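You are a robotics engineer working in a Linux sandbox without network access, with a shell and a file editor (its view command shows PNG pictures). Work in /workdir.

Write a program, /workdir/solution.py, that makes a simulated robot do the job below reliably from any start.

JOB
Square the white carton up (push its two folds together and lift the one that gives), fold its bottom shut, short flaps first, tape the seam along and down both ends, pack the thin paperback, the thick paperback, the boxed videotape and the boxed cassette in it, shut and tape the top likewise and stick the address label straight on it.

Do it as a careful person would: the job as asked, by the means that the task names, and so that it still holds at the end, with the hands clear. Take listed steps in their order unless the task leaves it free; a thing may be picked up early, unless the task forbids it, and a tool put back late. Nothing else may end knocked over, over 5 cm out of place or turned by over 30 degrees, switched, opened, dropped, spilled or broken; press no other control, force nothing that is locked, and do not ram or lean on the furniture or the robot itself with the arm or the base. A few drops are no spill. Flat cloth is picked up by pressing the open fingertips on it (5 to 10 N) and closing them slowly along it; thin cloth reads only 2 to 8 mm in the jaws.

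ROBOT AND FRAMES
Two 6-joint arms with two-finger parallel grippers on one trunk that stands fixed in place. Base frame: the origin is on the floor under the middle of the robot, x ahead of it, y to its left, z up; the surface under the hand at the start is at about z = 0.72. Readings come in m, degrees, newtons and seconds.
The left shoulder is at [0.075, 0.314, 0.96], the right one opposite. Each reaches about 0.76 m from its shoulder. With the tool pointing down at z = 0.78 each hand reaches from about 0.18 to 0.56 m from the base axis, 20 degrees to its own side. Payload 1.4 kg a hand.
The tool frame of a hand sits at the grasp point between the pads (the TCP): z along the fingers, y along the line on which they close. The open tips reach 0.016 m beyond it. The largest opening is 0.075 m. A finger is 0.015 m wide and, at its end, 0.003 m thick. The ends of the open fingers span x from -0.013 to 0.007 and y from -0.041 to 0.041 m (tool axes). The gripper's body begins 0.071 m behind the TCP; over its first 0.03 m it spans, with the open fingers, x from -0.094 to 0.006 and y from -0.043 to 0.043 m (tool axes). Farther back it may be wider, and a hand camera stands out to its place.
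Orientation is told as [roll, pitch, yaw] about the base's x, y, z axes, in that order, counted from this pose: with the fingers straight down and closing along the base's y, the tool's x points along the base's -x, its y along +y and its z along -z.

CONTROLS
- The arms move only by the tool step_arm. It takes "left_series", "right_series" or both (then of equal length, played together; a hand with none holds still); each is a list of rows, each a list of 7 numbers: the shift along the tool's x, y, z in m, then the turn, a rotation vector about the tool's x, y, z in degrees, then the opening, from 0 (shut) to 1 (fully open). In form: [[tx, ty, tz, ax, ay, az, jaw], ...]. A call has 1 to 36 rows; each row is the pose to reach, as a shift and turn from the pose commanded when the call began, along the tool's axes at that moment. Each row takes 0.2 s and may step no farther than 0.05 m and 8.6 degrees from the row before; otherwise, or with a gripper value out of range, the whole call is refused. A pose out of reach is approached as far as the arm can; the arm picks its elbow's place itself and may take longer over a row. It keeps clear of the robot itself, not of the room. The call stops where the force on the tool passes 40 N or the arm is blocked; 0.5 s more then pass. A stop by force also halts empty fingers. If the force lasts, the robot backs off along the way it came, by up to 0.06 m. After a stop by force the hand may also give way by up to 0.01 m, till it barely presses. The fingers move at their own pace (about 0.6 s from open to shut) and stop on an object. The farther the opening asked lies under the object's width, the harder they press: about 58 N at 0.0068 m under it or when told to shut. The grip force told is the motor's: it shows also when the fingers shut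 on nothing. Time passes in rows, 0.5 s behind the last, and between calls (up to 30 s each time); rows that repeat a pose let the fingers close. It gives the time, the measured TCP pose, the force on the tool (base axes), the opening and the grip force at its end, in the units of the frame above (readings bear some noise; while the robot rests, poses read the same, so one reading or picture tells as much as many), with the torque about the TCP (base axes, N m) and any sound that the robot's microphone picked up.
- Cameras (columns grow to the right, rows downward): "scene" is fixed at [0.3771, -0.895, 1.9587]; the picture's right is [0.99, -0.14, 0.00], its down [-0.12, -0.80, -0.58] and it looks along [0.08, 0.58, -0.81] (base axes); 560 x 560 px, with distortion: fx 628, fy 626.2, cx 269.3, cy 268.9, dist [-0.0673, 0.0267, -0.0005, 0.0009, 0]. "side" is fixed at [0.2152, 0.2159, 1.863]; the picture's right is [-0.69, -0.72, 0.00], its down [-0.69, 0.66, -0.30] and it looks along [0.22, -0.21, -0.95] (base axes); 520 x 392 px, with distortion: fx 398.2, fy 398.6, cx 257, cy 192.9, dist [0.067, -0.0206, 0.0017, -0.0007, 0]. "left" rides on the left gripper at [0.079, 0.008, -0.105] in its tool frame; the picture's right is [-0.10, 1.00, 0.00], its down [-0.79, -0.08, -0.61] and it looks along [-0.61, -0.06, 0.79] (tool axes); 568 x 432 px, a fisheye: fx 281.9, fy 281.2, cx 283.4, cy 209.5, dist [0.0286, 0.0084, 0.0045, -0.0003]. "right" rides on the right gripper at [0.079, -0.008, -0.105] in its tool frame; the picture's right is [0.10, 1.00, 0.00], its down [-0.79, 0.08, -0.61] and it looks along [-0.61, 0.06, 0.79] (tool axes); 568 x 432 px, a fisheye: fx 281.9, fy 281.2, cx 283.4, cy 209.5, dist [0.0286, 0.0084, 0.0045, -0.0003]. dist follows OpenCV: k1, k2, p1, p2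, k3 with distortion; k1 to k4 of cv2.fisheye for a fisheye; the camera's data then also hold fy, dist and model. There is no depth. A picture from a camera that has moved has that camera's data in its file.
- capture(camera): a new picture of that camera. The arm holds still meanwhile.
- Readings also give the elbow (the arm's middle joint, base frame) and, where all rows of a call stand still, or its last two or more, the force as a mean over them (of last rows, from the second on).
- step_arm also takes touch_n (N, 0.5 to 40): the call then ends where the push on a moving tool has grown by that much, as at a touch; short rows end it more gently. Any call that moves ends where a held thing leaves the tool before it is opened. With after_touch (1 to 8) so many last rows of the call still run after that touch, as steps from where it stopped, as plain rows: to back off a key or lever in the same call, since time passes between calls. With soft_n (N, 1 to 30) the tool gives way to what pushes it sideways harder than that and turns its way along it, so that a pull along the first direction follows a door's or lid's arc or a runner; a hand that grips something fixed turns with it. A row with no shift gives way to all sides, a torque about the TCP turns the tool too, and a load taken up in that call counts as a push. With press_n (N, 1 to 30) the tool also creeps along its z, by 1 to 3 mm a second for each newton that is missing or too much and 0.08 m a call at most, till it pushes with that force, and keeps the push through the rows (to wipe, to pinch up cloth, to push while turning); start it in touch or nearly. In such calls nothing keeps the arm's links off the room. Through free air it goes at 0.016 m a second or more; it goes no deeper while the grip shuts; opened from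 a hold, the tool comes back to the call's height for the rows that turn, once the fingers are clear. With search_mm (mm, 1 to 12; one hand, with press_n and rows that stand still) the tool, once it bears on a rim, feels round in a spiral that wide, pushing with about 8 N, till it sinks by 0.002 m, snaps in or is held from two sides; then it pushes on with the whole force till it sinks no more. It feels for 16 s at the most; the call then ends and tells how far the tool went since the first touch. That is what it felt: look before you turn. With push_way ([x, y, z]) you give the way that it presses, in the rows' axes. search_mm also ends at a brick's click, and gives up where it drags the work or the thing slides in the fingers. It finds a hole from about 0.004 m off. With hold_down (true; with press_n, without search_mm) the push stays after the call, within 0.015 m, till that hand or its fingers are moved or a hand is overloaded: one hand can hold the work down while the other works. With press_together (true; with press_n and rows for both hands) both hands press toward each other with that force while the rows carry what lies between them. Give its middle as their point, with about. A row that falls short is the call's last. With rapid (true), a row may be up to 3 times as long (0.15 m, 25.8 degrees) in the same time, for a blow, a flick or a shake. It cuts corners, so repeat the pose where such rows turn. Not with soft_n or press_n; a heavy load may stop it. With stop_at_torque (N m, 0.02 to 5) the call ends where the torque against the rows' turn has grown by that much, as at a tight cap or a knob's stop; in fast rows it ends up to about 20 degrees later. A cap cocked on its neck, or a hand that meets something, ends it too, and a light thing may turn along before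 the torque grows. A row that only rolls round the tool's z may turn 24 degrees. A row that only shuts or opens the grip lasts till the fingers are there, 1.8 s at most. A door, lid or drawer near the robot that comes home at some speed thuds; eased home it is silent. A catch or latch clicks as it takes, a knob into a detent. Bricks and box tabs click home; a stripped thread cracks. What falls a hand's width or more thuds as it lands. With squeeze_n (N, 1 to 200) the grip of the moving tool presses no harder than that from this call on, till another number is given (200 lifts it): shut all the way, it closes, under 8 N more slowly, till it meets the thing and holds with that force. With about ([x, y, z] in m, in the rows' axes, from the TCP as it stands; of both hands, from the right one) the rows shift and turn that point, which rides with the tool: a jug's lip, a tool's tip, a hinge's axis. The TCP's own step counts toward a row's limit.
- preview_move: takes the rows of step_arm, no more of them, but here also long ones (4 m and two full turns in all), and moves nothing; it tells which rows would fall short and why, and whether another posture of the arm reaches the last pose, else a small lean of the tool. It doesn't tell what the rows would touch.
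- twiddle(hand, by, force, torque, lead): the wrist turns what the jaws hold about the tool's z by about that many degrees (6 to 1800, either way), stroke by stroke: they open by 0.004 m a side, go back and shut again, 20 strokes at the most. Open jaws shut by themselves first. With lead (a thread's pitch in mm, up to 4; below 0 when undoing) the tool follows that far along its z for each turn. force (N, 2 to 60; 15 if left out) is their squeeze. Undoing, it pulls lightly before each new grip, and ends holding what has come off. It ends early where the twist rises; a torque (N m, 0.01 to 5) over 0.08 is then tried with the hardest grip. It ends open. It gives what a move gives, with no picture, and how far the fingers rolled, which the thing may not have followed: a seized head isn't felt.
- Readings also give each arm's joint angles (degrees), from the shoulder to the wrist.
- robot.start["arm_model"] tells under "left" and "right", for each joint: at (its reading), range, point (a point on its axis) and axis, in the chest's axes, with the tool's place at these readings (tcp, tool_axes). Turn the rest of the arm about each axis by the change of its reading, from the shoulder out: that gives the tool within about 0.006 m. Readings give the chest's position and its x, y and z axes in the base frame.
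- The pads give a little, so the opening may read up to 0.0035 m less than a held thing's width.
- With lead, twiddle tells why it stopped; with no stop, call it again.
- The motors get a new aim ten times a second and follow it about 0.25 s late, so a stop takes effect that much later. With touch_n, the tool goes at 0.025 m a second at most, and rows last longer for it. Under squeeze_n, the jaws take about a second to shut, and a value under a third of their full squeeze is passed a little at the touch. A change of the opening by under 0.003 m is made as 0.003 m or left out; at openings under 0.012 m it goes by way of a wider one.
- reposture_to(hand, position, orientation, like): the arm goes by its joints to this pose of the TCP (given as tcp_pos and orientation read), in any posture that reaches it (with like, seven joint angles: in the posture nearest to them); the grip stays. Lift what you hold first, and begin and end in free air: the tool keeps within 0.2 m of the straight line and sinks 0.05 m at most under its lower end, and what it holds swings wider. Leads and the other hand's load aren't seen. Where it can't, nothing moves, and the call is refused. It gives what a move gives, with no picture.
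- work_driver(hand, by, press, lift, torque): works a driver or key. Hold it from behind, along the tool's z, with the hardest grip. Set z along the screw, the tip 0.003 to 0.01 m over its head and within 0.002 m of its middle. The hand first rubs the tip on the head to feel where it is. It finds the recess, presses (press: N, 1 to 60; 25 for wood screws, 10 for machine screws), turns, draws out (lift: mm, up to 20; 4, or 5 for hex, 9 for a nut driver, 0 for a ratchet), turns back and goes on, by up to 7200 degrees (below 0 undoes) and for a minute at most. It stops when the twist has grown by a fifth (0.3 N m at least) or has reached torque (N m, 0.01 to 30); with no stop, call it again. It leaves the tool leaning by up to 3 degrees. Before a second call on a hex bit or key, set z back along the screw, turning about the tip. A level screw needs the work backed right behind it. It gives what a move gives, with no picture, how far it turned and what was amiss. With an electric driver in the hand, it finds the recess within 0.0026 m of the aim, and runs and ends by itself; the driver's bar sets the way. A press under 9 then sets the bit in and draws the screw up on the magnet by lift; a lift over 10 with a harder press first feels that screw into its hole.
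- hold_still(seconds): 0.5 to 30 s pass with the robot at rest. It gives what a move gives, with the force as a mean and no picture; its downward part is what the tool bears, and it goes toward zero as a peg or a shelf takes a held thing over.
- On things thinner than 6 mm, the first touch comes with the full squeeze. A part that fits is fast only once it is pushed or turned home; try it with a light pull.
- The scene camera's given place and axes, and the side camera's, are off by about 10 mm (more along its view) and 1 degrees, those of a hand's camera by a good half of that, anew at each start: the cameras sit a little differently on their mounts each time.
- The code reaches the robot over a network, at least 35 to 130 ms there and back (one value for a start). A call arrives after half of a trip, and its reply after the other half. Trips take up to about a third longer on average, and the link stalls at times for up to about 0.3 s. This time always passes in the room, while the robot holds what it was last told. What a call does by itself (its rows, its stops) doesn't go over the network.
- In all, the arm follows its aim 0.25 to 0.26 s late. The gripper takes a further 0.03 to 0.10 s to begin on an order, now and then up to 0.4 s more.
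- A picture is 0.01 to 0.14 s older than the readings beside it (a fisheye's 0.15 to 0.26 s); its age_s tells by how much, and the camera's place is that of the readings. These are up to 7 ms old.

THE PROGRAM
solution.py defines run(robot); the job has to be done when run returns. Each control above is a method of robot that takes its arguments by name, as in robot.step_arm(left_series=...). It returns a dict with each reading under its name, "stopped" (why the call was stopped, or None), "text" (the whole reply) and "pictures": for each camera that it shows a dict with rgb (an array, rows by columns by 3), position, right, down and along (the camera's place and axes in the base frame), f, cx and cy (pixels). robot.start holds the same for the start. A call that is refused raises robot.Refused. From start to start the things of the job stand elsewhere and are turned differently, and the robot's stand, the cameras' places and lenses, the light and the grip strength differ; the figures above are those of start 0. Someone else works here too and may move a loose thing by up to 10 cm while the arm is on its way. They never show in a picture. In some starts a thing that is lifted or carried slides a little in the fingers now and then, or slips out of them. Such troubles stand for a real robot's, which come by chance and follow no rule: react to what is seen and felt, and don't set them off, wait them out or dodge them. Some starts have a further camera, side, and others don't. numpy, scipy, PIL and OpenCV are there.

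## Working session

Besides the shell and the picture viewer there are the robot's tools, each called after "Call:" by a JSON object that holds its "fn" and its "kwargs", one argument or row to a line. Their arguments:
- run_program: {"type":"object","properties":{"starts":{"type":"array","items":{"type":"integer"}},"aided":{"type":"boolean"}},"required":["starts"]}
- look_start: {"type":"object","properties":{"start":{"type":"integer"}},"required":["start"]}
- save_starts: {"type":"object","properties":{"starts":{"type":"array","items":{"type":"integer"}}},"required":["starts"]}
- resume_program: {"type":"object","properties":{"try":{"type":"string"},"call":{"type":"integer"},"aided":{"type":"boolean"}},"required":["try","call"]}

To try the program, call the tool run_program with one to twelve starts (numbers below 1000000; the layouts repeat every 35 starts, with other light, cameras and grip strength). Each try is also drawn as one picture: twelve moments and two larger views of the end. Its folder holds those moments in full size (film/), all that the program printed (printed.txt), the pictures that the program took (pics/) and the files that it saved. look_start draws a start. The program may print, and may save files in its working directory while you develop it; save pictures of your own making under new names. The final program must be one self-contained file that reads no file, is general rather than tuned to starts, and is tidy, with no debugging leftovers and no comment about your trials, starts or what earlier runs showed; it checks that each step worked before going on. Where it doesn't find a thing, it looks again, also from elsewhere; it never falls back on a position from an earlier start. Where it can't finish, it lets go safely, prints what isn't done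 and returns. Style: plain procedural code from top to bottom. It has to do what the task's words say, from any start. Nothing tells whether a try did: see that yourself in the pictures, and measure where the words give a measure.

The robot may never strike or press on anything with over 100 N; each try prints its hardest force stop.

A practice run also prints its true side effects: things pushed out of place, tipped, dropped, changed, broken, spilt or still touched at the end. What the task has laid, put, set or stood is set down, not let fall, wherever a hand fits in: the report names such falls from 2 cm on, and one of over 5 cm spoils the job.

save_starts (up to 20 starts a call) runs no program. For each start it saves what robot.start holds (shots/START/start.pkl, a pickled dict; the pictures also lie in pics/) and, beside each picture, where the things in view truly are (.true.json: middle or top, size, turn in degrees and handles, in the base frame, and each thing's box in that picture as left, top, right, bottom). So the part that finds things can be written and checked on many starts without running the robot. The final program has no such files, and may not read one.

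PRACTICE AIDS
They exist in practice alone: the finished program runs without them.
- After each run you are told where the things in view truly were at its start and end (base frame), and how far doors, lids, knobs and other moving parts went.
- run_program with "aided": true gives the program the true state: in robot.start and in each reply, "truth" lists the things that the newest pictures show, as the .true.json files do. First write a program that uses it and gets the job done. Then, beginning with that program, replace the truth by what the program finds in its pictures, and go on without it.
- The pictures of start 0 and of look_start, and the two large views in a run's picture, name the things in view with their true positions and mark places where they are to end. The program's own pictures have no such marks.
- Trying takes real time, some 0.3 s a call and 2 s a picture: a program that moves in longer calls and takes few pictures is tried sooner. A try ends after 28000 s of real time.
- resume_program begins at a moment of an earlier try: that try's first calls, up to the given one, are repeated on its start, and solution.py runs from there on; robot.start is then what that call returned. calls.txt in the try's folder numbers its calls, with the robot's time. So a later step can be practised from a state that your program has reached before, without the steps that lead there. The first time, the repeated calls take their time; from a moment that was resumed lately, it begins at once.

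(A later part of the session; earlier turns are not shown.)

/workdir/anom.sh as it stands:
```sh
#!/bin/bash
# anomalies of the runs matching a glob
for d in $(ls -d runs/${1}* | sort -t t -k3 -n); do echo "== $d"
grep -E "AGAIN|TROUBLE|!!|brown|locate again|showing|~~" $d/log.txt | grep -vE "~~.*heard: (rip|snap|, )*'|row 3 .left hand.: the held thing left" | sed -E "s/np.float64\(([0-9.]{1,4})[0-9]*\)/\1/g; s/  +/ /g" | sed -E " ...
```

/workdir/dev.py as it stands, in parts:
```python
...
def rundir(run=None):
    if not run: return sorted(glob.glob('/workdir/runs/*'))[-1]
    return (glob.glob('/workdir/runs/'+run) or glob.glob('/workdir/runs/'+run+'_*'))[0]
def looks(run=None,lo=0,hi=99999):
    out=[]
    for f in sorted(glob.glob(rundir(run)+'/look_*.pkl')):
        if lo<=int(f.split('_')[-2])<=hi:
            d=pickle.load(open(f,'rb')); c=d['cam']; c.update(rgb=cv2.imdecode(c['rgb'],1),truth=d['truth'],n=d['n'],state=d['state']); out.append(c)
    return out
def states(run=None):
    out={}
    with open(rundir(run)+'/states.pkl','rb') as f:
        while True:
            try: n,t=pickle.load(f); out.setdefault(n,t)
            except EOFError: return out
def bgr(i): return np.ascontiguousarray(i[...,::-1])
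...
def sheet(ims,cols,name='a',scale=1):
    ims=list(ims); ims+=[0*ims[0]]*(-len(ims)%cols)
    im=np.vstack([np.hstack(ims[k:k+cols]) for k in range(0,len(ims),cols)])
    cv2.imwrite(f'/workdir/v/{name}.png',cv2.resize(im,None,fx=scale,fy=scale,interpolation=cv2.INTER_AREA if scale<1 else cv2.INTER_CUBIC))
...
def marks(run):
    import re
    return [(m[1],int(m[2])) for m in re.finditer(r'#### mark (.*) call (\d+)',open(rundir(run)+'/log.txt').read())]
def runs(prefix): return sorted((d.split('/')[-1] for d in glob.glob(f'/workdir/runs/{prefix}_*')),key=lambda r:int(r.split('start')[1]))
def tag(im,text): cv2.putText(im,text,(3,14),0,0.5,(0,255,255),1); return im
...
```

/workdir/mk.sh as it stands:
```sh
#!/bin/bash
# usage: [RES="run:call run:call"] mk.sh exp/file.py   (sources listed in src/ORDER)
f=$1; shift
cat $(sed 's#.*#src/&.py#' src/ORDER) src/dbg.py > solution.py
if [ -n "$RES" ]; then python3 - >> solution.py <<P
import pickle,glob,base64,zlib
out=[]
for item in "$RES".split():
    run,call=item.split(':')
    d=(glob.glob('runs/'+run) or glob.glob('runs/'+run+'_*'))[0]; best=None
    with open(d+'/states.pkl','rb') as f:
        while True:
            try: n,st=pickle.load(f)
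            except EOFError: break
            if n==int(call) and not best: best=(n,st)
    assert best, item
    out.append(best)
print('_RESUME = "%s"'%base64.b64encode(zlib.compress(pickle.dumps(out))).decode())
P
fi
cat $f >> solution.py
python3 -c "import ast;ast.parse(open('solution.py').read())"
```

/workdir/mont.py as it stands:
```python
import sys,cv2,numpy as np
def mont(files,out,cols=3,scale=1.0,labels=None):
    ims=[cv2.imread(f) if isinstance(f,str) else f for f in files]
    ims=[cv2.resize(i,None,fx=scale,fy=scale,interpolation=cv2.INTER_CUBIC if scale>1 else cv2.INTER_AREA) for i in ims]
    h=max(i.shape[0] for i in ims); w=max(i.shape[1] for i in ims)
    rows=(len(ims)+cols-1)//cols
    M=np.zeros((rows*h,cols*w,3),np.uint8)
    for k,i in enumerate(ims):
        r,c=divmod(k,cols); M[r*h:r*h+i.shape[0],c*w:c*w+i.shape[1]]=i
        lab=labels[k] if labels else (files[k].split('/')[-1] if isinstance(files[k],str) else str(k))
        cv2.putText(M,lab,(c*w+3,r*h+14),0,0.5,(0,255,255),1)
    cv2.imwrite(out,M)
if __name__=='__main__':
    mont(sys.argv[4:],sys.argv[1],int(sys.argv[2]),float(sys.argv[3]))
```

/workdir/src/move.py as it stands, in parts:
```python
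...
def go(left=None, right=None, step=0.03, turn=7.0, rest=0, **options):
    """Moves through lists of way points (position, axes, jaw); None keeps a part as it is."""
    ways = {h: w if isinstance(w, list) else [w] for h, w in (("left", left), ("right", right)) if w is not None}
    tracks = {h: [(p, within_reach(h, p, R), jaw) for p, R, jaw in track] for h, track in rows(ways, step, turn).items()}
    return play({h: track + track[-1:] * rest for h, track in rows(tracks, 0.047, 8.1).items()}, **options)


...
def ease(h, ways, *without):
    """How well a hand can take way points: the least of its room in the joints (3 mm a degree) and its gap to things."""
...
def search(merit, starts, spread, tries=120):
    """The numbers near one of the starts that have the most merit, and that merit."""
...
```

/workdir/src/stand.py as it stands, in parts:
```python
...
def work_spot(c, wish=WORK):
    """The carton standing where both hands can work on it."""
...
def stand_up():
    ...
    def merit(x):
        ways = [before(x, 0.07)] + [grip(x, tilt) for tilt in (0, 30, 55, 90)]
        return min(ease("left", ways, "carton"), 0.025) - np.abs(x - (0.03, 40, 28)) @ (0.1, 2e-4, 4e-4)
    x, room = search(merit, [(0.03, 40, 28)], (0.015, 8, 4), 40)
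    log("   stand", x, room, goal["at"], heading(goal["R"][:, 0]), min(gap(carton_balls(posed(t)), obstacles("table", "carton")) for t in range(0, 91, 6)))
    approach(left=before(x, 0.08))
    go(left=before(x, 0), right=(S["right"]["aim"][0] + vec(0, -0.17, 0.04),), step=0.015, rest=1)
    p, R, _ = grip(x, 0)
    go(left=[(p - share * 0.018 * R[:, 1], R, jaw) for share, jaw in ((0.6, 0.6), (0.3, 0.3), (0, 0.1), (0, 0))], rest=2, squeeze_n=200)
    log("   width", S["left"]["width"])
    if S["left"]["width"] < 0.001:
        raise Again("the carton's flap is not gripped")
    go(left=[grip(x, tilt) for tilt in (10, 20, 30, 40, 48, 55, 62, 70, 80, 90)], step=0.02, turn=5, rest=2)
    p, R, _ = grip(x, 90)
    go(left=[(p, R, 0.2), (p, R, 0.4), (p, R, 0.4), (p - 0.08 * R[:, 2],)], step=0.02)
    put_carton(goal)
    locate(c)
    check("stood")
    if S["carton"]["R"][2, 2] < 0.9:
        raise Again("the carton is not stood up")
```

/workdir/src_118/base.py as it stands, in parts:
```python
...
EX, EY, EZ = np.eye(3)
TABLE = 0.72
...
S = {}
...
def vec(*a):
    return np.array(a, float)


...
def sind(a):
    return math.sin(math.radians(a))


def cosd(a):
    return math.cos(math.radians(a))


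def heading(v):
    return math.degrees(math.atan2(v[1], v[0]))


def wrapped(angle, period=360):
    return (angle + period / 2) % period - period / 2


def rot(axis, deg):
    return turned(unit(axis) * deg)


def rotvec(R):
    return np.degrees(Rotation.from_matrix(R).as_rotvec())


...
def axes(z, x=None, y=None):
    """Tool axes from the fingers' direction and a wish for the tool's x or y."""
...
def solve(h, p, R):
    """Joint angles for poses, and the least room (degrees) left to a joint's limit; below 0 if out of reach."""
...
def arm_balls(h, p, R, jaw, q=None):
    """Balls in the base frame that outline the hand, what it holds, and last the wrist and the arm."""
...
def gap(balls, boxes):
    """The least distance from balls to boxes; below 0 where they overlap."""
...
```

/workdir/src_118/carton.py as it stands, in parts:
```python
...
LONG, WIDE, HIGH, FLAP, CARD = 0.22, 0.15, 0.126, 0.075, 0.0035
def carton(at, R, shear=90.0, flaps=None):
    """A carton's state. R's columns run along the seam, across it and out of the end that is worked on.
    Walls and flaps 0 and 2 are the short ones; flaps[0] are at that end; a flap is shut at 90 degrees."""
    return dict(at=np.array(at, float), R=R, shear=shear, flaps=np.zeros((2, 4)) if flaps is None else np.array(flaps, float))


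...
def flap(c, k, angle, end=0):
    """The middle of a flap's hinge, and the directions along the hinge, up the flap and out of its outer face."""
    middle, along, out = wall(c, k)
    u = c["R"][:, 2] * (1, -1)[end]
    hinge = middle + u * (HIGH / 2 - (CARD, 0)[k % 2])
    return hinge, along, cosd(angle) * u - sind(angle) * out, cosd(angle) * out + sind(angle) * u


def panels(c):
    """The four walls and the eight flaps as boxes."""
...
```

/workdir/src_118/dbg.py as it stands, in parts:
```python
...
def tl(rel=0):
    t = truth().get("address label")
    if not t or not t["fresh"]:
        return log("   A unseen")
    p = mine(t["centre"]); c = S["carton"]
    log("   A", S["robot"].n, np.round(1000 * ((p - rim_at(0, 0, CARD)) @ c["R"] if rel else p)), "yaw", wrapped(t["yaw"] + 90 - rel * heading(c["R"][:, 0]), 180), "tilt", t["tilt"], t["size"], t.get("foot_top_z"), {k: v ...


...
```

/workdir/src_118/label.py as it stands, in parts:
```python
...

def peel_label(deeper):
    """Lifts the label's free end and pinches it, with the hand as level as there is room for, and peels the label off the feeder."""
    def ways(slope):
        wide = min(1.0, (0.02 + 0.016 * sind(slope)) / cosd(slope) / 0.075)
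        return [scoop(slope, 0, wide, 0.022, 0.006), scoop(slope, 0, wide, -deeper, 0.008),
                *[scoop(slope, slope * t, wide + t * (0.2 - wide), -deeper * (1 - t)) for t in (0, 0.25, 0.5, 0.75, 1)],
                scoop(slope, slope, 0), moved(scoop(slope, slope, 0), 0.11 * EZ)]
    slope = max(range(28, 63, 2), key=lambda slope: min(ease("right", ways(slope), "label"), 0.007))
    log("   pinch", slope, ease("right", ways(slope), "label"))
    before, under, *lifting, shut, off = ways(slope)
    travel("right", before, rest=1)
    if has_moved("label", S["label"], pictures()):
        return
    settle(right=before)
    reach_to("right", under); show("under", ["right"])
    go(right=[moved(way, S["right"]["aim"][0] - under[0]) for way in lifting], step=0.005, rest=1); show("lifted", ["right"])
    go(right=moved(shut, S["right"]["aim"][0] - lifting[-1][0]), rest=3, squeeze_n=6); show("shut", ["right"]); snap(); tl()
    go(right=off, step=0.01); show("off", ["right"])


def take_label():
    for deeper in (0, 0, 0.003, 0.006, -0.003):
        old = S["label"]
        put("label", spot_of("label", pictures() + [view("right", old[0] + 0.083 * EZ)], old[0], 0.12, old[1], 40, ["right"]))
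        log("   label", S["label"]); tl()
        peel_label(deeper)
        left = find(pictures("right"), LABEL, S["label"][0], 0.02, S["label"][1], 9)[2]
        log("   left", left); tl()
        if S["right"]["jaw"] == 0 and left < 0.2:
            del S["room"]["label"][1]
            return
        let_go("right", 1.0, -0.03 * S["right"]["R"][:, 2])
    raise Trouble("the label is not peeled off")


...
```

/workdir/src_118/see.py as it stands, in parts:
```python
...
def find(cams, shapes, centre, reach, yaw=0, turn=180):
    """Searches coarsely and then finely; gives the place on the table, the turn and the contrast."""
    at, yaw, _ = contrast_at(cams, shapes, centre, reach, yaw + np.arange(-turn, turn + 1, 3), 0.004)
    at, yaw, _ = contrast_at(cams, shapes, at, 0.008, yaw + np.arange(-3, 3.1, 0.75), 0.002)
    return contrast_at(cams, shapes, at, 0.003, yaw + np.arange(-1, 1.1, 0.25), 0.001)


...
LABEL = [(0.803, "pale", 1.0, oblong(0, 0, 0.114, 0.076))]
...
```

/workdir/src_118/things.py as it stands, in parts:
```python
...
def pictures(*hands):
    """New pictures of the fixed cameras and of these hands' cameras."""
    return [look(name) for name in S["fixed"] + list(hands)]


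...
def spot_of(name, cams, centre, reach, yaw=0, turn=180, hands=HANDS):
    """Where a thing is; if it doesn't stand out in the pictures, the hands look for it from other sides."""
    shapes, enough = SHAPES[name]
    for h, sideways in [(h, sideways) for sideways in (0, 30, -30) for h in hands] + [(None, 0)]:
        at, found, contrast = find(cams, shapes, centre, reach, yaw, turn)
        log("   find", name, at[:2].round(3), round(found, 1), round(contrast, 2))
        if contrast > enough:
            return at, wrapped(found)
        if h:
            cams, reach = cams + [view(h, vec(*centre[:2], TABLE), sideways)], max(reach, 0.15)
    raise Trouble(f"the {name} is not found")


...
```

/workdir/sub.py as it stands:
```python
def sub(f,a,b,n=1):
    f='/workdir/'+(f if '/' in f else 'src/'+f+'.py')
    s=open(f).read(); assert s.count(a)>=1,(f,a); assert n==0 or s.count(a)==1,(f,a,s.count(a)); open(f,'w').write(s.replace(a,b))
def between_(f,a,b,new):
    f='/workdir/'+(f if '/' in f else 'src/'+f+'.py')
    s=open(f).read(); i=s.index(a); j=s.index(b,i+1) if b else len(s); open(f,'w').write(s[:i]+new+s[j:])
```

```bash
cd /workdir && rm -f v/a.png && python3 - <<'E'
exec(open('/workdir/dev.py').read())
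L=looks('120_start99',112,150)
print([(c['n'],c['name']) for c in L])
import os
print(sorted(os.listdir(rundir('120_start99')+'/film')))
print(open(rundir('120_start99')+'/calls.txt').read().split('\n')[115:145])
E
```

```text
[(112, 'scene'), (113, 'side'), (114, 'left'), (115, 'right'), (118, 'scene'), (119, 'side'), (120, 'left'), (121, 'right'), (123, 'scene'), (124, 'side'), (125, 'right'), (135, 'scene'), (136, 'side'), (137, 'left'), (138, 'right'), (141, 'scene'), (142, 'side'), (143, 'left'), (144, 'right'), (147, 'scene'), (148, 'side')]
['00_0s.png', '01_25s.png', '02_62s.png', '03_82s.png', '04_106s.png', '05_120s.png', '06_143s.png', '07_173s.png', '08_204s.png', '09_231s.png', '10_259s.png', '11_285s.png']
['116 173.7 s step_arm', '117 174.5 s step_arm', '118 174.5 s capture', '119 174.6 s capture', '120 174.7 s capture', '121 174.7 s capture', '122 181.5 s step_arm', '123 181.6 s capture', '124 181.6 s capture', '125 181.7 s capture', '126 185.0 s step_arm', '127 187.2 s step_arm', '128 193.9 s step_arm', '129 195.9 s step_arm', '130 198.7 s step_arm', '131 199.9 s step_arm', '132 200.6 s reposture_to', '133 203.0 s step_arm', '134 203.8 s reposture_to', '135 203.8 s capture', '136 203.9 s capture', '137 203.9 s capture', '138 204.0 s capture', '139 206.4 s step_arm', '140 207.1 s step_arm', '141 207.2 s capture', '142 207.2 s capture', '143 207.3 s capture', '144 207.3 s capture', '145 215.3 s step_arm']
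```

```bash
cd /workdir && rm -f v/a.png && python3 - <<'E'
exec(open('/workdir/dev.py').read())
L=looks('120_start99',118,149)
ims=[]
for c in L:
    if c['n'] in (119,123,124,125,135,136,137,147,148):
        ims.append(tag(cv2.resize(bgr(c['rgb']),(520,420)),f"{c['n']} {c['name']}"))
sheet(ims,3)
st=states('120_start99')
for n in range(121,134):
    if n in st:
        s=st[n]; c=s['carton']; m=s['left']
        print(n, c['at'], round(heading(c['R'][:,0])), 'p',m['p'],'err',np.round(1000*(m['p']-m['aim'][0])),'rerr',np.round(rotvec(m['R']@m['aim'][1].T)),'F',m['force'],'w',m['width'],np.round(m['q']))
E
```

```text
121 [ 0.4117 -0.0421  0.7977] -107 p [0.2986 0.1997 0.9998] err [-1. -0. -0.] rerr [-0.  1.  0.] F [2.5 1.4 1.7] w 0.006 [ 18. -19. 118.  54.  79. -18.]
122 [ 0.4117 -0.0421  0.7977] -107 p [0.3044 0.0952 0.8926] err [-1.  1. -2.] rerr [ 0.  1. -0.] F [0.1 2.  2.3] w 0.0747 [ 14.   9. 168. -55.  23. -94.]
123 [ 0.4117 -0.0421  0.7977] -107 p [0.3044 0.0952 0.8926] err [-1.  1. -2.] rerr [ 0.  1. -0.] F [0.1 2.  2.3] w 0.0747 [ 14.   9. 168. -55.  23. -94.]
124 [ 0.4117 -0.0421  0.7977] -107 p [0.3044 0.0952 0.8926] err [-1.  1. -2.] rerr [ 0.  1. -0.] F [0.1 2.  2.3] w 0.0747 [ 14.   9. 168. -55.  23. -94.]
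125 [ 0.4117 -0.0421  0.7977] -107 p [0.3044 0.0952 0.8926] err [-1.  1. -2.] rerr [ 0.  1. -0.] F [0.1 2.  2.3] w 0.0747 [ 14.   9. 168. -55.  23. -94.]
126 [ 0.4117 -0.0421  0.7977] -107 p [0.3131 0.0159 0.8784] err [-1. -0. -0.] rerr [ 0. -0. -1.] F [-0.4  2.2  3.1] w 0.0747 [ 32.  25. 161. -78.  39. -79.]
127 [ 0.4117 -0.0421  0.7977] -107 p [0.3228 0.0149 0.8932] err [ 1.  1. -1.] rerr [ 0. -0.  0.] F [-1.1 -1.1 -5.6] w 0.0329 [ 32.  20. 160. -72.  40. -79.]
128 [ 0.4117 -0.0421  0.7977] -107 p [0.4862 0.0415 0.9737] err [6. 2. 7.] rerr [-0. -2.  1.] F [-4.   2.4  0.3] w 0.0321 [ 25.  13. 117. -14.  69. -12.]
129 [ 0.44  -0.03   0.858] 130 p [0.438  0.0951 1.0013] err [5. 0. 0.] rerr [ 0. -1.  1.] F [ 4.4 -2.   0.4] w 0.0321 [ 20.  -3. 126.  -4.  65. -15.]
130 [ 0.44  -0.03   0.858] 130 p [0.3425 0.1689 1.0065] err [0. 0. 0.] rerr [0. 0. 0.] F [ 1.3 -1.6  0.8] w 0.0301 [ 19. -16. 119.  40.  75. -18.]
131 [ 0.44  -0.03   0.858] 130 p [0.3042 0.1965 0.9994] err [ 4. -4. -1.] rerr [-1. -1.  0.] F [ 0.2  0.  -3. ] w 0.0301 [ 18. -19. 119.  51.  79. -18.]
132 [ 0.44  -0.03   0.858] 130 p [0.3012 0.1977 0.9989] err [-3.  1. -1.] rerr [0. 1. 0.] F [-2.   0.7  0.6] w 0.0301 [ 18. -19. 119.  52.  79. -18.]
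133 [ 0.44  -0.03   0.858] 130 p [0.3014 0.197  0.999 ] err [-3.  0. -1.] rerr [ 0.  1. -0.] F [ 1.4 -0.2  1.5] w 0.0301 [ 19. -19. 119.  52.  79. -18.]
```

View /workdir/v/a.png

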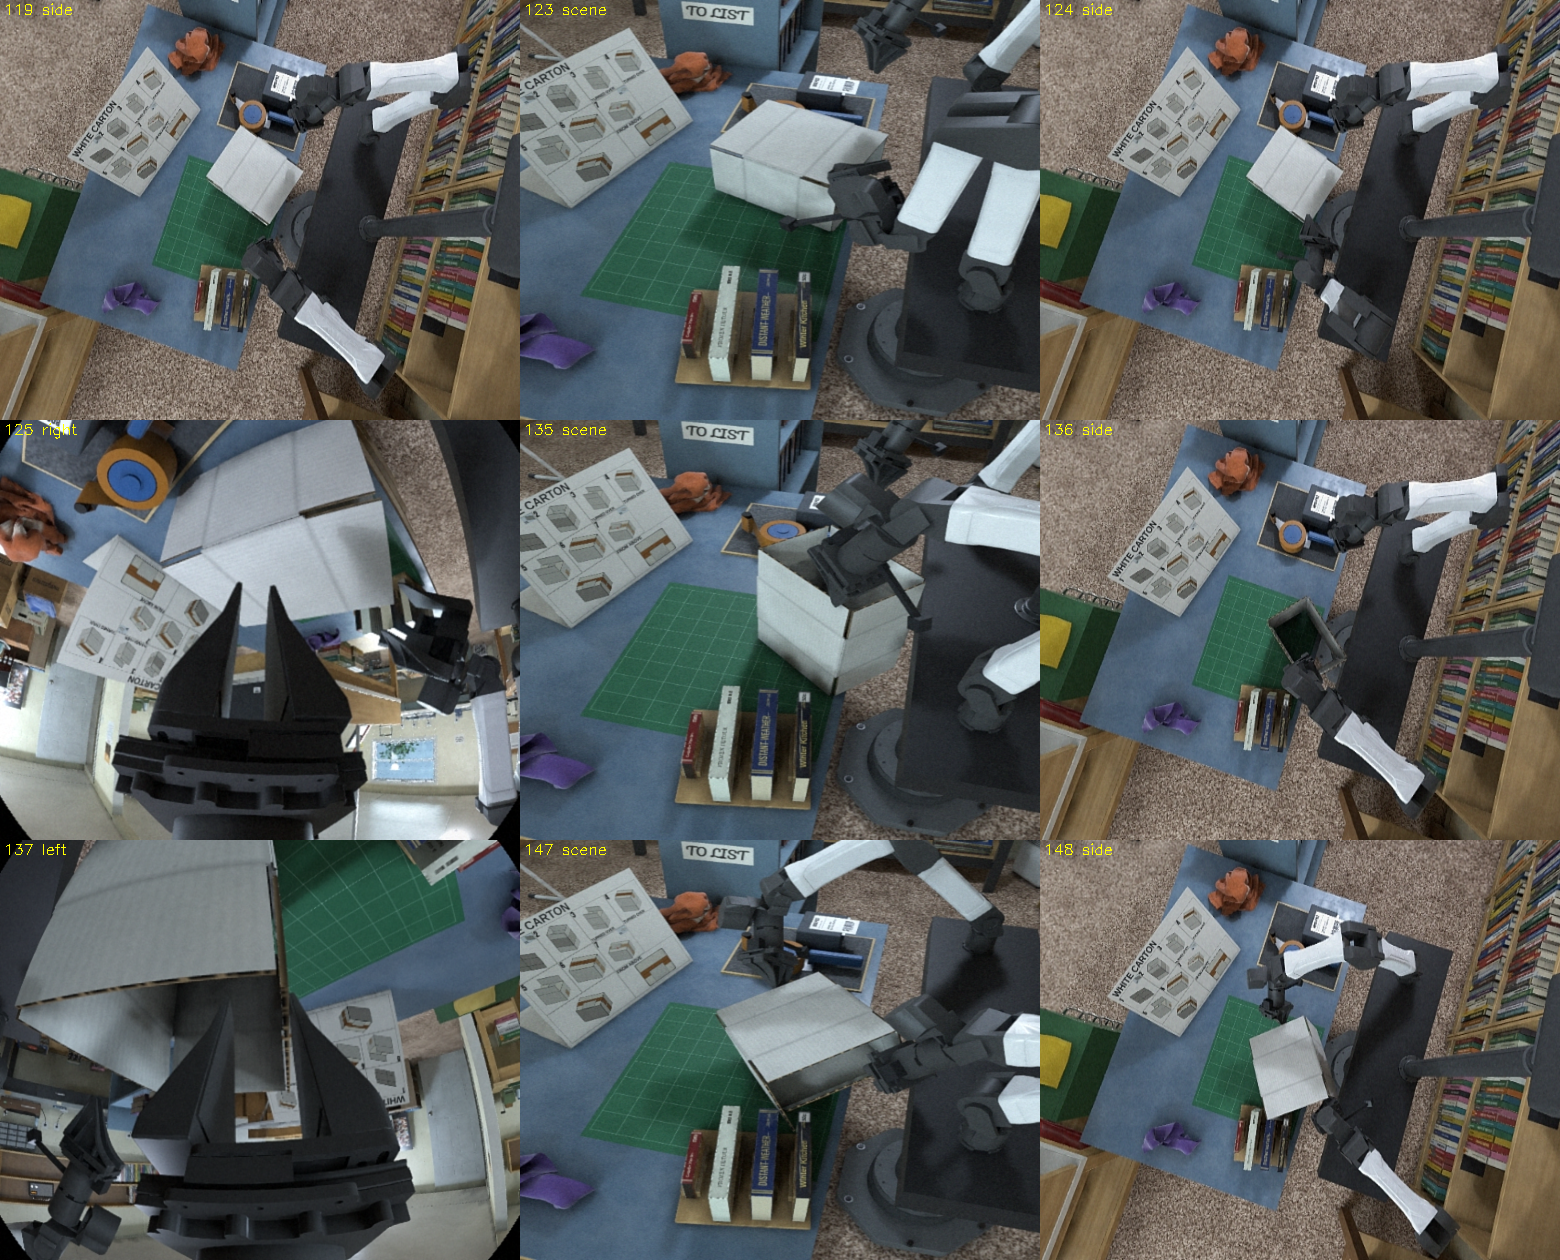

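```bash
cd /workdir && sed -n 40,48p src/carton.py; cat > exp/standlean.py <<'E'
exec(open('/workdir/dev.py').read())
def log(*a): pass
R=[r for p in ('106','110','116','117','120') for r in runs(p)]
for run in R[int(sys.argv[1])::2]:
    ms=[n for name,n in marks(run) if 'square the carton' in name]
    if not ms: continue
    st=states(run); n0=ms[0]
    k=max(n for n in st if n<=n0+7); S.update(st[k]); c=S['carton']
    txt=open(rundir(run)+'/log.txt').read(); x0=vec(*map(float,re.search(r"stand \[([^\]]*)\]",txt)[1].split()))
    if x0[1]<46: continue
    goal = work_spot(c)
    turn = wrapped(heading(-goal["R"][:, 0]) - heading(c["R"][:, 0]))
    foot = vec(0, -WIDE / 2 - CARD, TABLE - goal["at"][2])
    first, last = c["at"] + c["R"] @ foot, goal["at"] + goal["R"] @ (foot * vec(1, -1, 1))
    def posed(tilt, bend=0.0):
        s = min(1.0, tilt / 55)
        R = rot(EZ, turn * s * s) @ rot(c["R"][:, 0], -tilt) @ c["R"]
        edge = first + (last - first) * s * (2 - s) + np.interp(tilt, (0, 25, 55, 62), (0, 0.015, 0.012, 0.001)) * EZ
        return carton(edge - R @ foot, R, c["shear"], c["flaps"] + np.array([[0, -bend * (1 - s), 0, 0], [0] * 4]))
    def grip(x, tilt):
        now = posed(tilt, x[2])
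        hinge, along, up, out = flap(now, 1, now["flaps"][0, 1])
        return hinge + 0.045 * up + x[0] * along + out * CARD / 2, axes(-cosd(x[1]) * up - sind(x[1]) * along, y=out), 0.0
    def before(x, back):
        p, R, _ = grip(x, 0)
        return p - 0.018 * R[:, 1] - back * R[:, 2], R, 1.0
    P=panels(c)
    print(run[:12],c['at'],round(heading(c['R'][:,0])),x0,re.search(r"width (\S+)",txt)[1])
    for lean in (40,50,55,60,65):
      out=f"   lean {lean}:"
      for off in (0.01,0.025,0.04):
        x=vec(off,lean,x0[2]); ways = [before(x, 0.07)] + [grip(x, tilt) for tilt in (0, 30, 55, 90)]
        G=[[gap(arm_balls('left',*w),[b]) for b in P] for w in (before(x,0),)]
        out+=f"  off {off} ease {ease('left',ways,'carton'):.3f} jr {min(solve('left',*w[:2])[1] for w in ways):.0f} flapgap {min(G[0][1],G[0][2]):.3f}"
      print(out)
E
(python3 exp/standlean.py 0 > /tmp/c0.txt &  python3 exp/standlean.py 1 > /tmp/c1.txt; wait); cat /tmp/c0.txt /tmp/c1.txt
```

```text
        boxes.append(box(middle + out * CARD / 2, ((WIDE, LONG)[k % 2], HIGH, CARD), np.column_stack([along, c["R"][:, 2], out])))
    for end, k in np.ndindex(2, 4):
        hinge, along, up, out = flap(c, k, c["flaps"][end, k], end)
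        boxes.append(box(hinge + up * FLAP / 2 + out * CARD / 2, ((WIDE - 0.006, LONG)[k % 2], FLAP, CARD), np.column_stack([along, up, out])))
    return boxes


def rims(c):
    """Points round both faces of all panels."""
116_start91 [ 0.4238 -0.0103  0.797 ] -116 [ 0.03   46.9591 28.0652] 0.0078
   lean 40:  off 0.01 ease 0.008 jr 2 flapgap 0.032  off 0.025 ease 0.011 jr 3 flapgap 0.032  off 0.04 ease 0.015 jr 5 flapgap 0.032
   lean 50:  off 0.01 ease 0.029 jr 9 flapgap 0.033  off 0.025 ease 0.028 jr 8 flapgap 0.033  off 0.04 ease 0.004 jr 1 flapgap 0.033
   lean 55:  off 0.01 ease 0.021 jr 6 flapgap 0.034  off 0.025 ease -0.002 jr -2 flapgap 0.034  off 0.04 ease -0.013 jr -13 flapgap 0.034
   lean 60:  off 0.01 ease -0.007 jr -7 flapgap 0.032  off 0.025 ease -0.019 jr -19 flapgap 0.035  off 0.04 ease -0.034 jr -34 flapgap 0.035
   lean 65:  off 0.01 ease -0.029 jr -29 flapgap 0.024  off 0.025 ease -0.047 jr -47 flapgap 0.035  off 0.04 ease -0.062 jr -62 flapgap 0.035
116_start99 [ 0.4132 -0.0394  0.7964] -108 [ 0.0217 62.4224 28.2329] 0.0029
   lean 40:  off 0.01 ease 0.005 jr 1 flapgap 0.032  off 0.025 ease 0.001 jr 0 flapgap 0.032  off 0.04 ease -0.001 jr -1 flapgap 0.032
   lean 50:  off 0.01 ease 0.005 jr 2 flapgap 0.033  off 0.025 ease 0.004 jr 1 flapgap 0.033  off 0.04 ease 0.004 jr 1 flapgap 0.033
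   lean 55:  off 0.01 ease 0.010 jr 3 flapgap 0.034  off 0.025 ease 0.010 jr 3 flapgap 0.034  off 0.04 ease 0.012 jr 4 flapgap 0.034
   lean 60:  off 0.01 ease 0.019 jr 6 flapgap 0.032  off 0.025 ease 0.020 jr 6 flapgap 0.034  off 0.04 ease 0.023 jr 7 flapgap 0.034
   lean 65:  off 0.01 ease 0.029 jr 9 flapgap 0.024  off 0.025 ease 0.032 jr 10 flapgap 0.035  off 0.04 ease 0.038 jr 11 flapgap 0.035
117_start99 [ 0.4179 -0.0382  0.7975] -107 [ 0.0234 62.7998 29.1694] 0.0081
   lean 40:  off 0.01 ease 0.007 jr 2 flapgap 0.032  off 0.025 ease 0.003 jr 1 flapgap 0.032  off 0.04 ease -0.000 jr -0 flapgap 0.032
   lean 50:  off 0.01 ease 0.007 jr 2 flapgap 0.033  off 0.025 ease 0.005 jr 2 flapgap 0.033  off 0.04 ease 0.005 jr 1 flapgap 0.033
   lean 55:  off 0.01 ease 0.012 jr 4 flapgap 0.034  off 0.025 ease 0.012 jr 3 flapgap 0.034  off 0.04 ease 0.013 jr 4 flapgap 0.034
   lean 60:  off 0.01 ease 0.020 jr 6 flapgap 0.032  off 0.025 ease 0.021 jr 6 flapgap 0.034  off 0.04 ease 0.023 jr 7 flapgap 0.034
   lean 65:  off 0.01 ease 0.030 jr 9 flapgap 0.024  off 0.025 ease 0.033 jr 10 flapgap 0.035  off 0.04 ease 0.037 jr 11 flapgap 0.035
120_start99 [ 0.4117 -0.0421  0.7977] -107 [ 0.0243 64.8932 28.3532] 0.0329
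   lean 40:  off 0.01 ease 0.004 jr 1 flapgap 0.032  off 0.025 ease -0.000 jr -0 flapgap 0.032  off 0.04 ease -0.001 jr -1 flapgap 0.032
   lean 50:  off 0.01 ease 0.003 jr 1 flapgap 0.033  off 0.025 ease 0.000 jr 0 flapgap 0.033  off 0.04 ease -0.000 jr -0 flapgap 0.033
   lean 55:  off 0.01 ease 0.007 jr 2 flapgap 0.034  off 0.025 ease 0.006 jr 2 flapgap 0.034  off 0.04 ease 0.006 jr 2 flapgap 0.034
   lean 60:  off 0.01 ease 0.015 jr 4 flapgap 0.032  off 0.025 ease 0.015 jr 4 flapgap 0.034  off 0.04 ease 0.017 jr 5 flapgap 0.034
   lean 65:  off 0.01 ease 0.025 jr 7 flapgap 0.024  off 0.025 ease 0.026 jr 8 flapgap 0.035  off 0.04 ease 0.030 jr 9 flapgap 0.035
106_start74 [ 0.4236 -0.0439  0.8012] -105 [ 0.026  64.7895 29.023 ] 0.003
   lean 40:  off 0.01 ease 0.009 jr 3 flapgap 0.032  off 0.025 ease 0.004 jr 1 flapgap 0.032  off 0.04 ease -0.000 jr -0 flapgap 0.032
   lean 50:  off 0.01 ease 0.007 jr 2 flapgap 0.033  off 0.025 ease 0.003 jr 1 flapgap 0.033  off 0.04 ease 0.001 jr 0 flapgap 0.033
   lean 55:  off 0.01 ease 0.010 jr 3 flapgap 0.034  off 0.025 ease 0.008 jr 2 flapgap 0.034  off 0.04 ease 0.007 jr 2 flapgap 0.034
   lean 60:  off 0.01 ease 0.017 jr 5 flapgap 0.032  off 0.025 ease 0.016 jr 5 flapgap 0.035  off 0.04 ease 0.016 jr 5 flapgap 0.035
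   lean 65:  off 0.01 ease 0.026 jr 8 flapgap 0.024  off 0.025 ease 0.026 jr 8 flapgap 0.035  off 0.04 ease 0.028 jr 8 flapgap 0.035
110_start82 [ 0.4122 -0.0669  0.7994] -92 [ 0.0233 51.8398 36.3685] 0.0085
   lean 40:  off 0.01 ease 0.026 jr 21 flapgap 0.032  off 0.025 ease 0.027 jr 18 flapgap 0.032  off 0.04 ease 0.027 jr 16 flapgap 0.032
   lean 50:  off 0.01 ease 0.026 jr 14 flapgap 0.033  off 0.025 ease 0.026 jr 11 flapgap 0.033  off 0.04 ease 0.026 jr 8 flapgap 0.033
   lean 55:  off 0.01 ease 0.025 jr 11 flapgap 0.034  off 0.025 ease 0.025 jr 8 flapgap 0.034  off 0.04 ease 0.019 jr 6 flapgap 0.034
   lean 60:  off 0.01 ease 0.027 jr 9 flapgap 0.032  off 0.025 ease 0.022 jr 6 flapgap 0.034  off 0.04 ease 0.014 jr 4 flapgap 0.034
   lean 65:  off 0.01 ease 0.027 jr 8 flapgap 0.024  off 0.025 ease 0.019 jr 6 flapgap 0.035  off 0.04 ease 0.012 jr 4 flapgap 0.035
117_start83 [0.4433 0.0157 0.7996] -110 [ 0.03   46.9591 28.0652] 0.0086
   lean 40:  off 0.01 ease 0.010 jr 3 flapgap 0.032  off 0.025 ease 0.012 jr 3 flapgap 0.032  off 0.04 ease 0.015 jr 4 flapgap 0.032
   lean 50:  off 0.01 ease 0.026 jr 8 flapgap 0.033  off 0.025 ease 0.032 jr 10 flapgap 0.033  off 0.04 ease 0.030 jr 9 flapgap 0.033
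   lean 55:  off 0.01 ease 0.040 jr 12 flapgap 0.034  off 0.025 ease 0.023 jr 7 flapgap 0.034  off 0.04 ease -0.002 jr -2 flapgap 0.034
   lean 60:  off 0.01 ease 0.015 jr 4 flapgap 0.032  off 0.025 ease -0.006 jr -6 flapgap 0.034  off 0.04 ease -0.018 jr -18 flapgap 0.034
   lean 65:  off 0.01 ease -0.011 jr -11 flapgap 0.024  off 0.025 ease -0.027 jr -27 flapgap 0.035  off 0.04 ease -0.043 jr -43 flapgap 0.035
120_start102 [ 0.4041 -0.0719  0.8015] -111 [ 0.0275 55.3787 31.4396] 0.0027
   lean 40:  off 0.01 ease 0.024 jr 7 flapgap 0.032  off 0.025 ease 0.020 jr 6 flapgap 0.032  off 0.04 ease 0.017 jr 5 flapgap 0.032
   lean 50:  off 0.01 ease 0.022 jr 7 flapgap 0.033  off 0.025 ease 0.020 jr 6 flapgap 0.033  off 0.04 ease 0.020 jr 6 flapgap 0.033
   lean 55:  off 0.01 ease 0.026 jr 8 flapgap 0.034  off 0.025 ease 0.025 jr 8 flapgap 0.034  off 0.04 ease 0.026 jr 8 flapgap 0.034
   lean 60:  off 0.01 ease 0.032 jr 10 flapgap 0.032  off 0.025 ease 0.033 jr 10 flapgap 0.034  off 0.04 ease 0.035 jr 10 flapgap 0.034
   lean 65:  off 0.01 ease 0.041 jr 12 flapgap 0.024  off 0.025 ease 0.043 jr 13 flapgap 0.035  off 0.04 ease 0.047 jr 14 flapgap 0.035
```

```bash
cd /workdir && sed -i 's/min(G\[0\]\[1\],G\[0\]\[2\])/min(G[0][4],G[0][6])/; s/for lean in (40,50,55,60,65)/for lean in (30,40,50,55,60,65)/; s/for off in (0.01,0.025,0.04)/for off in (-0.01,0.01,0.025,0.04)/; s/if x0\[1\]<46/if x0[1]<55/' exp/standlean.py; (python3 exp/standlean.py 0 > /tmp/c0.txt &  python3 exp/standlean.py 1 > /tmp/c1.txt; wait); cat /tmp/c0.txt /tmp/c1.txt | sed 's/ease [-0-9.]* //g; s/flapgap/g/g' | tail -22
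```

```text
   lean 65:  off -0.01 jr 9 g -0.002  off 0.01 jr 9 g 0.018  off 0.025 jr 10 g 0.015  off 0.04 jr 11 g 0.010
120_start99 [ 0.4117 -0.0421  0.7977] -107 [ 0.0243 64.8932 28.3532] 0.0329
   lean 30:  off -0.01 jr 9 g 0.025  off 0.01 jr 6 g 0.033  off 0.025 jr 3 g 0.042  off 0.04 jr 1 g 0.051
   lean 40:  off -0.01 jr 4 g 0.009  off 0.01 jr 1 g 0.024  off 0.025 jr -0 g 0.036  off 0.04 jr -1 g 0.041
   lean 50:  off -0.01 jr 2 g 0.003  off 0.01 jr 1 g 0.022  off 0.025 jr 0 g 0.035  off 0.04 jr -0 g 0.028
   lean 55:  off -0.01 jr 3 g 0.001  off 0.01 jr 2 g 0.021  off 0.025 jr 2 g 0.029  off 0.04 jr 2 g 0.022
   lean 60:  off -0.01 jr 5 g -0.001  off 0.01 jr 4 g 0.019  off 0.025 jr 4 g 0.022  off 0.04 jr 5 g 0.016
   lean 65:  off -0.01 jr 8 g -0.002  off 0.01 jr 7 g 0.018  off 0.025 jr 8 g 0.015  off 0.04 jr 9 g 0.010
106_start74 [ 0.4236 -0.0439  0.8012] -105 [ 0.026  64.7895 29.023 ] 0.003
   lean 30:  off -0.01 jr 11 g 0.024  off 0.01 jr 7 g 0.032  off 0.025 jr 5 g 0.041  off 0.04 jr 3 g 0.050
   lean 40:  off -0.01 jr 5 g 0.009  off 0.01 jr 3 g 0.023  off 0.025 jr 1 g 0.036  off 0.04 jr -0 g 0.040
   lean 50:  off -0.01 jr 4 g 0.003  off 0.01 jr 2 g 0.022  off 0.025 jr 1 g 0.035  off 0.04 jr 0 g 0.028
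   lean 55:  off -0.01 jr 4 g 0.001  off 0.01 jr 3 g 0.021  off 0.025 jr 2 g 0.028  off 0.04 jr 2 g 0.022
   lean 60:  off -0.01 jr 6 g -0.001  off 0.01 jr 5 g 0.019  off 0.025 jr 5 g 0.022  off 0.04 jr 5 g 0.016
   lean 65:  off -0.01 jr 8 g -0.002  off 0.01 jr 8 g 0.018  off 0.025 jr 8 g 0.015  off 0.04 jr 8 g 0.010
120_start102 [ 0.4041 -0.0719  0.8015] -111 [ 0.0275 55.3787 31.4396] 0.0027
   lean 30:  off -0.01 jr 13 g 0.029  off 0.01 jr 11 g 0.035  off 0.025 jr 9 g 0.043  off 0.04 jr 8 g 0.053
   lean 40:  off -0.01 jr 9 g 0.012  off 0.01 jr 7 g 0.025  off 0.025 jr 6 g 0.037  off 0.04 jr 5 g 0.043
   lean 50:  off -0.01 jr 8 g 0.004  off 0.01 jr 7 g 0.021  off 0.025 jr 6 g 0.035  off 0.04 jr 6 g 0.031
   lean 55:  off -0.01 jr 8 g 0.001  off 0.01 jr 8 g 0.020  off 0.025 jr 8 g 0.031  off 0.04 jr 8 g 0.024
   lean 60:  off -0.01 jr 10 g -0.001  off 0.01 jr 10 g 0.018  off 0.025 jr 10 g 0.024  off 0.04 jr 10 g 0.018
   lean 65:  off -0.01 jr 12 g -0.003  off 0.01 jr 12 g 0.017  off 0.025 jr 13 g 0.017  off 0.04 jr 14 g 0.012
```

```bash
cd /workdir && cat > /tmp/p4.py <<'E'
exec(open('/workdir/sub.py').read())
sub('stand','''        return min(ease("left", ways, "carton"), 0.025) - np.abs(x - (0.03, 40, 28)) @ (0.1, 2e-4, 4e-4)
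    x, room = search(merit, [(0.03, 40, 28)], (0.015, 8, 4), 40)''','''        to_short_flaps = gap(arm_balls("left", *before(x, 0)), panels(c)[4:7:2])
        return min(ease("left", ways, "carton"), to_short_flaps - 0.008, 0.025) - np.abs(x - (0.03, 40, 28)) @ (0.1, 2e-4, 4e-4)
    x, room = search(merit, [(0.03, 40, 28), (0.01, 28, 28)], (0.015, 8, 4), 80)''')
sub('stand','''    p, R, _ = grip(x, 90)
    go(left=[(p, R, 0.2), (p, R, 0.4), (p, R, 0.4), (p - 0.08 * R[:, 2],)], step=0.02)
''','''    (p, R, _), jaw = grip(x, 90), min(1.0, S["left"]["width"] / 0.075 + 0.33)
    go(left=[(p, R, jaw - 0.2), (p, R, jaw), (p, R, jaw), (p - 0.08 * R[:, 2],)], step=0.02)
''')
sub('things','''        if contrast > enough:
''','''        if contrast > enough * (1 if h else 0.7):
''')
sub('label','''        peel_label(deeper)
        left = find(pictures("right"), LABEL, S["label"][0], 0.02, S["label"][1], 9)[2]
        log("   left", left); tl()
        if S["right"]["jaw"] == 0 and left < 0.2:
''','''        before = label_contrast()
        peel_label(deeper)
        left = label_contrast()
        log("   left", before, left); tl()
        if S["right"]["jaw"] == 0 and left < 0.1 + before / 3:
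''')
sub('label','''def take_label():
''','''def take_label():
    def label_contrast():
        return find(pictures("right"), LABEL, S["label"][0], 0.02, S["label"][1], 9)[2]
''')
E
python3 /tmp/p4.py; W=120 ./anom.sh 120; grep -hE "bring|carry|parking|fetched" runs/120_start107/log.txt runs/120_start87/log.txt | cut -c1-150 | sed -E 's/ +/ /g'; grep -h fetched runs/120_*/log.txt | cut -c1-150
```

```text
== runs/120_start75
 brown [1.0, 1.0, 1.0]| brown [1.0, 1.0, 1.0]| showing 0.0|
== runs/120_start78
 brown [1.0, 1.0, 1.0]| brown [1.0, 1.0, 1.0]| showing 0.0|
== runs/120_start83
 brown [1.0, 1.0, 1.0]| brown [1.0, 1.0, 1.0]| showing 0.0|
== runs/120_start87
 brown [1.0, 1.0, 1.0]| brown [1.0, 1.0, 1.0]| showing 0.0|
== runs/120_start94
 TROUBLE the label is not found|
== runs/120_start99
 !! call 130 row 10 (left hand): the held thing left the tool| AGAIN the carton was moved| locate again 0.1926| locate again 0.2186| locate again 0.2681| TROUBLE the carton is not found|
== runs/120_start102
 brown [1.0, 1.0, 1.0]| brown [1.0, 1.0, 1.0]| showing 0.0|
== runs/120_start107
 brown [1.0, 1.0, 1.0]| brown [1.0, 1.0, 1.0]| showing 0.0|
 bring 0 1.0
 bring 0 1.0
 parking [ 0.0506 0.0918 -65. ] 0.015
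 bring 0 -0.012
 carry [ 0.452 -0.002 137.37 35.43 33.58 -0.065 30.212 47.034 -1.708] 0.0095 0.0175
 bring 1 0.0046
 carry [ 0.436 -0.001 139.311 33.442 24.263 -0.336 29.493 46.595 -1.845] 0.0099 0.0174
 bring 2 0.016
 bring 0 0.0053
 carry [ 0.435 0.002 140.145 38.05 34.187 -16.782 26.753 37.161 -2.161] 0.0058 0.0196
 bring 1 0.0136
 [fetched] t=606.6 n=362 at [437. 3. 854.] az 141.8 sh 89 fl [90. 84. 90. 88.] seen 0.99 | err [-0. -1. -5.] -0.5 tilt 90 | b90 f90 l90 l90 r90
 bring 0 1.0
 carry [ 0.445 -0.012 130.599 28.685 31.287 0.533 31.34 42.743 0.176] 0.0175 1.0
 bring 1 1.0
 carry [ 0.448 0.001 84.631 34.613 77.995 1.941 38.735 57.156 -0.275] 0.0166 1.0
 bring 0 1.0
 bring 0 1.0
 bring 0 1.0
 bring 0 1.0
 bring 0 1.0
 bring 0 1.0
 bring 0 0.0028
 carry [ 0.45 0.006 136.775 33.943 26.442 0.455 28.517 34.352 0.563] 0.0134 0.0215
 bring 1 0.0203
 bring 0 0.0173
 [fetched] t=1161.5 n=755 at [453. 4. 783.] az 137.2 sh 90 fl [90. 91. 90. 88.] seen 0.98 | err [-1. -0. -3.] -0.0 tilt 90 | b90 f90 l90 l90 r90
 bring 0 1.0
 carry [ 0.412 -0.023 82.578 31.847 33.003 -8.418 28.394 34.046 -2.318] 0.0137 1.0
 bring 1 1.0
 bring 0 1.0
 bring 0 1.0
 parking [ 0.04 0.1 -65. ] 0.015
 bring 0 -0.012
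 carry [ 0.431 -0.037 130.319 32.651 39.168 -2.898 38.016 44.364 -0.507] 0.0029 0.0072
 bring 1 0.0046
 carry [ 0.432 -0.024 136.861 38.909 27.416 -0.083 26.015 29.959 -1.484] 0.0094 0.0165
 bring 2 0.019
 bring 0 -0.0029
 carry [ 0.422 -0.023 137.822 26.217 26.041 4.341 26.92 38.246 -0.213] 0.0097 0.0166
 bring 1 0.0192
 bring 0 0.0167
 [fetched] t=486.1 n=295 at [438. -13. 857.] az 139.4 sh 89 fl [90. 84. 90. 86.] seen 0.96 | err [ 0. -1. -3.] 0.7 tilt 90 | b90 f90 l90 l90 r90
 bring 0 1.0
 carry [ 0.452 -0.006 91.455 27.116 78.015 -4.043 27.375 75.593 -0.331] 0.0081 1.0
 bring 0 1.0
 bring 0 1.0
 bring 0 1.0
 bring 0 1.0
 bring 0 1.0
 bring 0 1.0
 bring 0 0.0085
 carry [ 0.434 -0.039 126.818 38.079 39.146 -1.095 27.677 35.033 0.839] 0.0014 0.0069
 bring 1 0.0101
 bring 0 0.0106
 carry [ 0.431 -0.042 126.56 40.742 30.812 1.626 35.115 27.622 -0.832] 0.0006 0.0062
 bring 1 0.0088
 [fetched] t=1024.7 n=681 at [434. -36. 785.] az 127.3 sh 90 fl [90. 91. 90. 84.] seen 0.95 | err [-0. -1. -0.] -0.4 tilt 90 | b90 f90 l90 l90 r90
 bring 0 1.0
 carry [ 0.416 -0.024 86.58 31.148 25.379 -4.534 39.088 28.868 -0.031] 0.0159 1.0
 bring 1 1.0
   [fetched] t=354.8 n=236 at [451. -27. 860.] az 131.1 sh 89 fl [90. 86. 90. 87.] seen 0.93 | err [-1.  1.  0.] -0.1 tilt 90 | b90 f90 l90 l90 r90
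   [fetched] t=826.4 n=601 at [460. -28. 788.] az 132.6 sh 90 fl [90. 89. 90. 90.] seen 1.00 | err [-2.  0.  2.] -0.7 tilt 90 | b90 f90 l90 l90 r90
   [fetched] t=606.6 n=362 at [437.   3. 854.] az 141.8 sh 89 fl [90. 84. 90. 88.] seen 0.99 | err [-0. -1. -5.] -0.5 tilt 90 | b90 f90 l90 l90 r90
   [fetched] t=1161.5 n=755 at [453.   4. 783.] az 137.2 sh 90 fl [90. 91. 90. 88.] seen 0.98 | err [-1. -0. -3.] -0.0 tilt 90 | b90 f90 l90 l90 r90
   [fetched] t=470.1 n=297 at [445.  -7. 855.] az 138.5 sh 90 fl [90. 90. 90. 90.] seen 0.94 | err [ 1. -1. -4.] -0.6 tilt 90 | b90 f90 l90 l90 r90
   [fetched] t=976.2 n=672 at [453.  -7. 783.] az 136.7 sh 90 fl [90. 93. 90. 92.] seen 0.96 | err [ 1. -1. -2.] -0.3 tilt 90 | b90 f90 l90 l90 r90
   [fetched] t=399.2 n=256 at [420. -40. 859.] az 137.0 sh 90 fl [90. 86. 90. 85.] seen 0.93 | err [ 0. -1.  0.] 1.0 tilt 90 | b90 f90 l90 l90 r90
   [fetched] t=911.4 n=636 at [451. -24. 785.] az 132.3 sh 90 fl [90. 85. 90. 84.] seen 0.96 | err [ 2.  1. -1.] 0.4 tilt 90 | b90 f90 l90 l90 r90
   [fetched] t=453.0 n=285 at [443.  -9. 859.] az 137.8 sh 88 fl [90. 83. 90. 83.] seen 0.90 | err [-0.  4. -1.] 2.8 tilt 90 | b90 f90 l90 l90 r90
   [fetched] t=1001.6 n=683 at [453.  -5. 788.] az 133.1 sh 90 fl [90. 89. 90. 87.] seen 1.00 | err [1. 1. 3.] 0.1 tilt 90 | b90 f90 l90 l90 r90
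   [fetched] t=486.1 n=295 at [438. -13. 857.] az 139.4 sh 89 fl [90. 84. 90. 86.] seen 0.96 | err [ 0. -1. -3.] 0.7 tilt 90 | b90 f90 l90 l90 r90
   [fetched] t=1024.7 n=681 at [434. -36. 785.] az 127.3 sh 90 fl [90. 91. 90. 84.] seen 0.95 | err [-0. -1. -0.] -0.4 tilt 90 | b90 f90 l90 l90 r90
```

```bash
cd /workdir && ./mk.sh src/main.py
```

```text
(no output)
```

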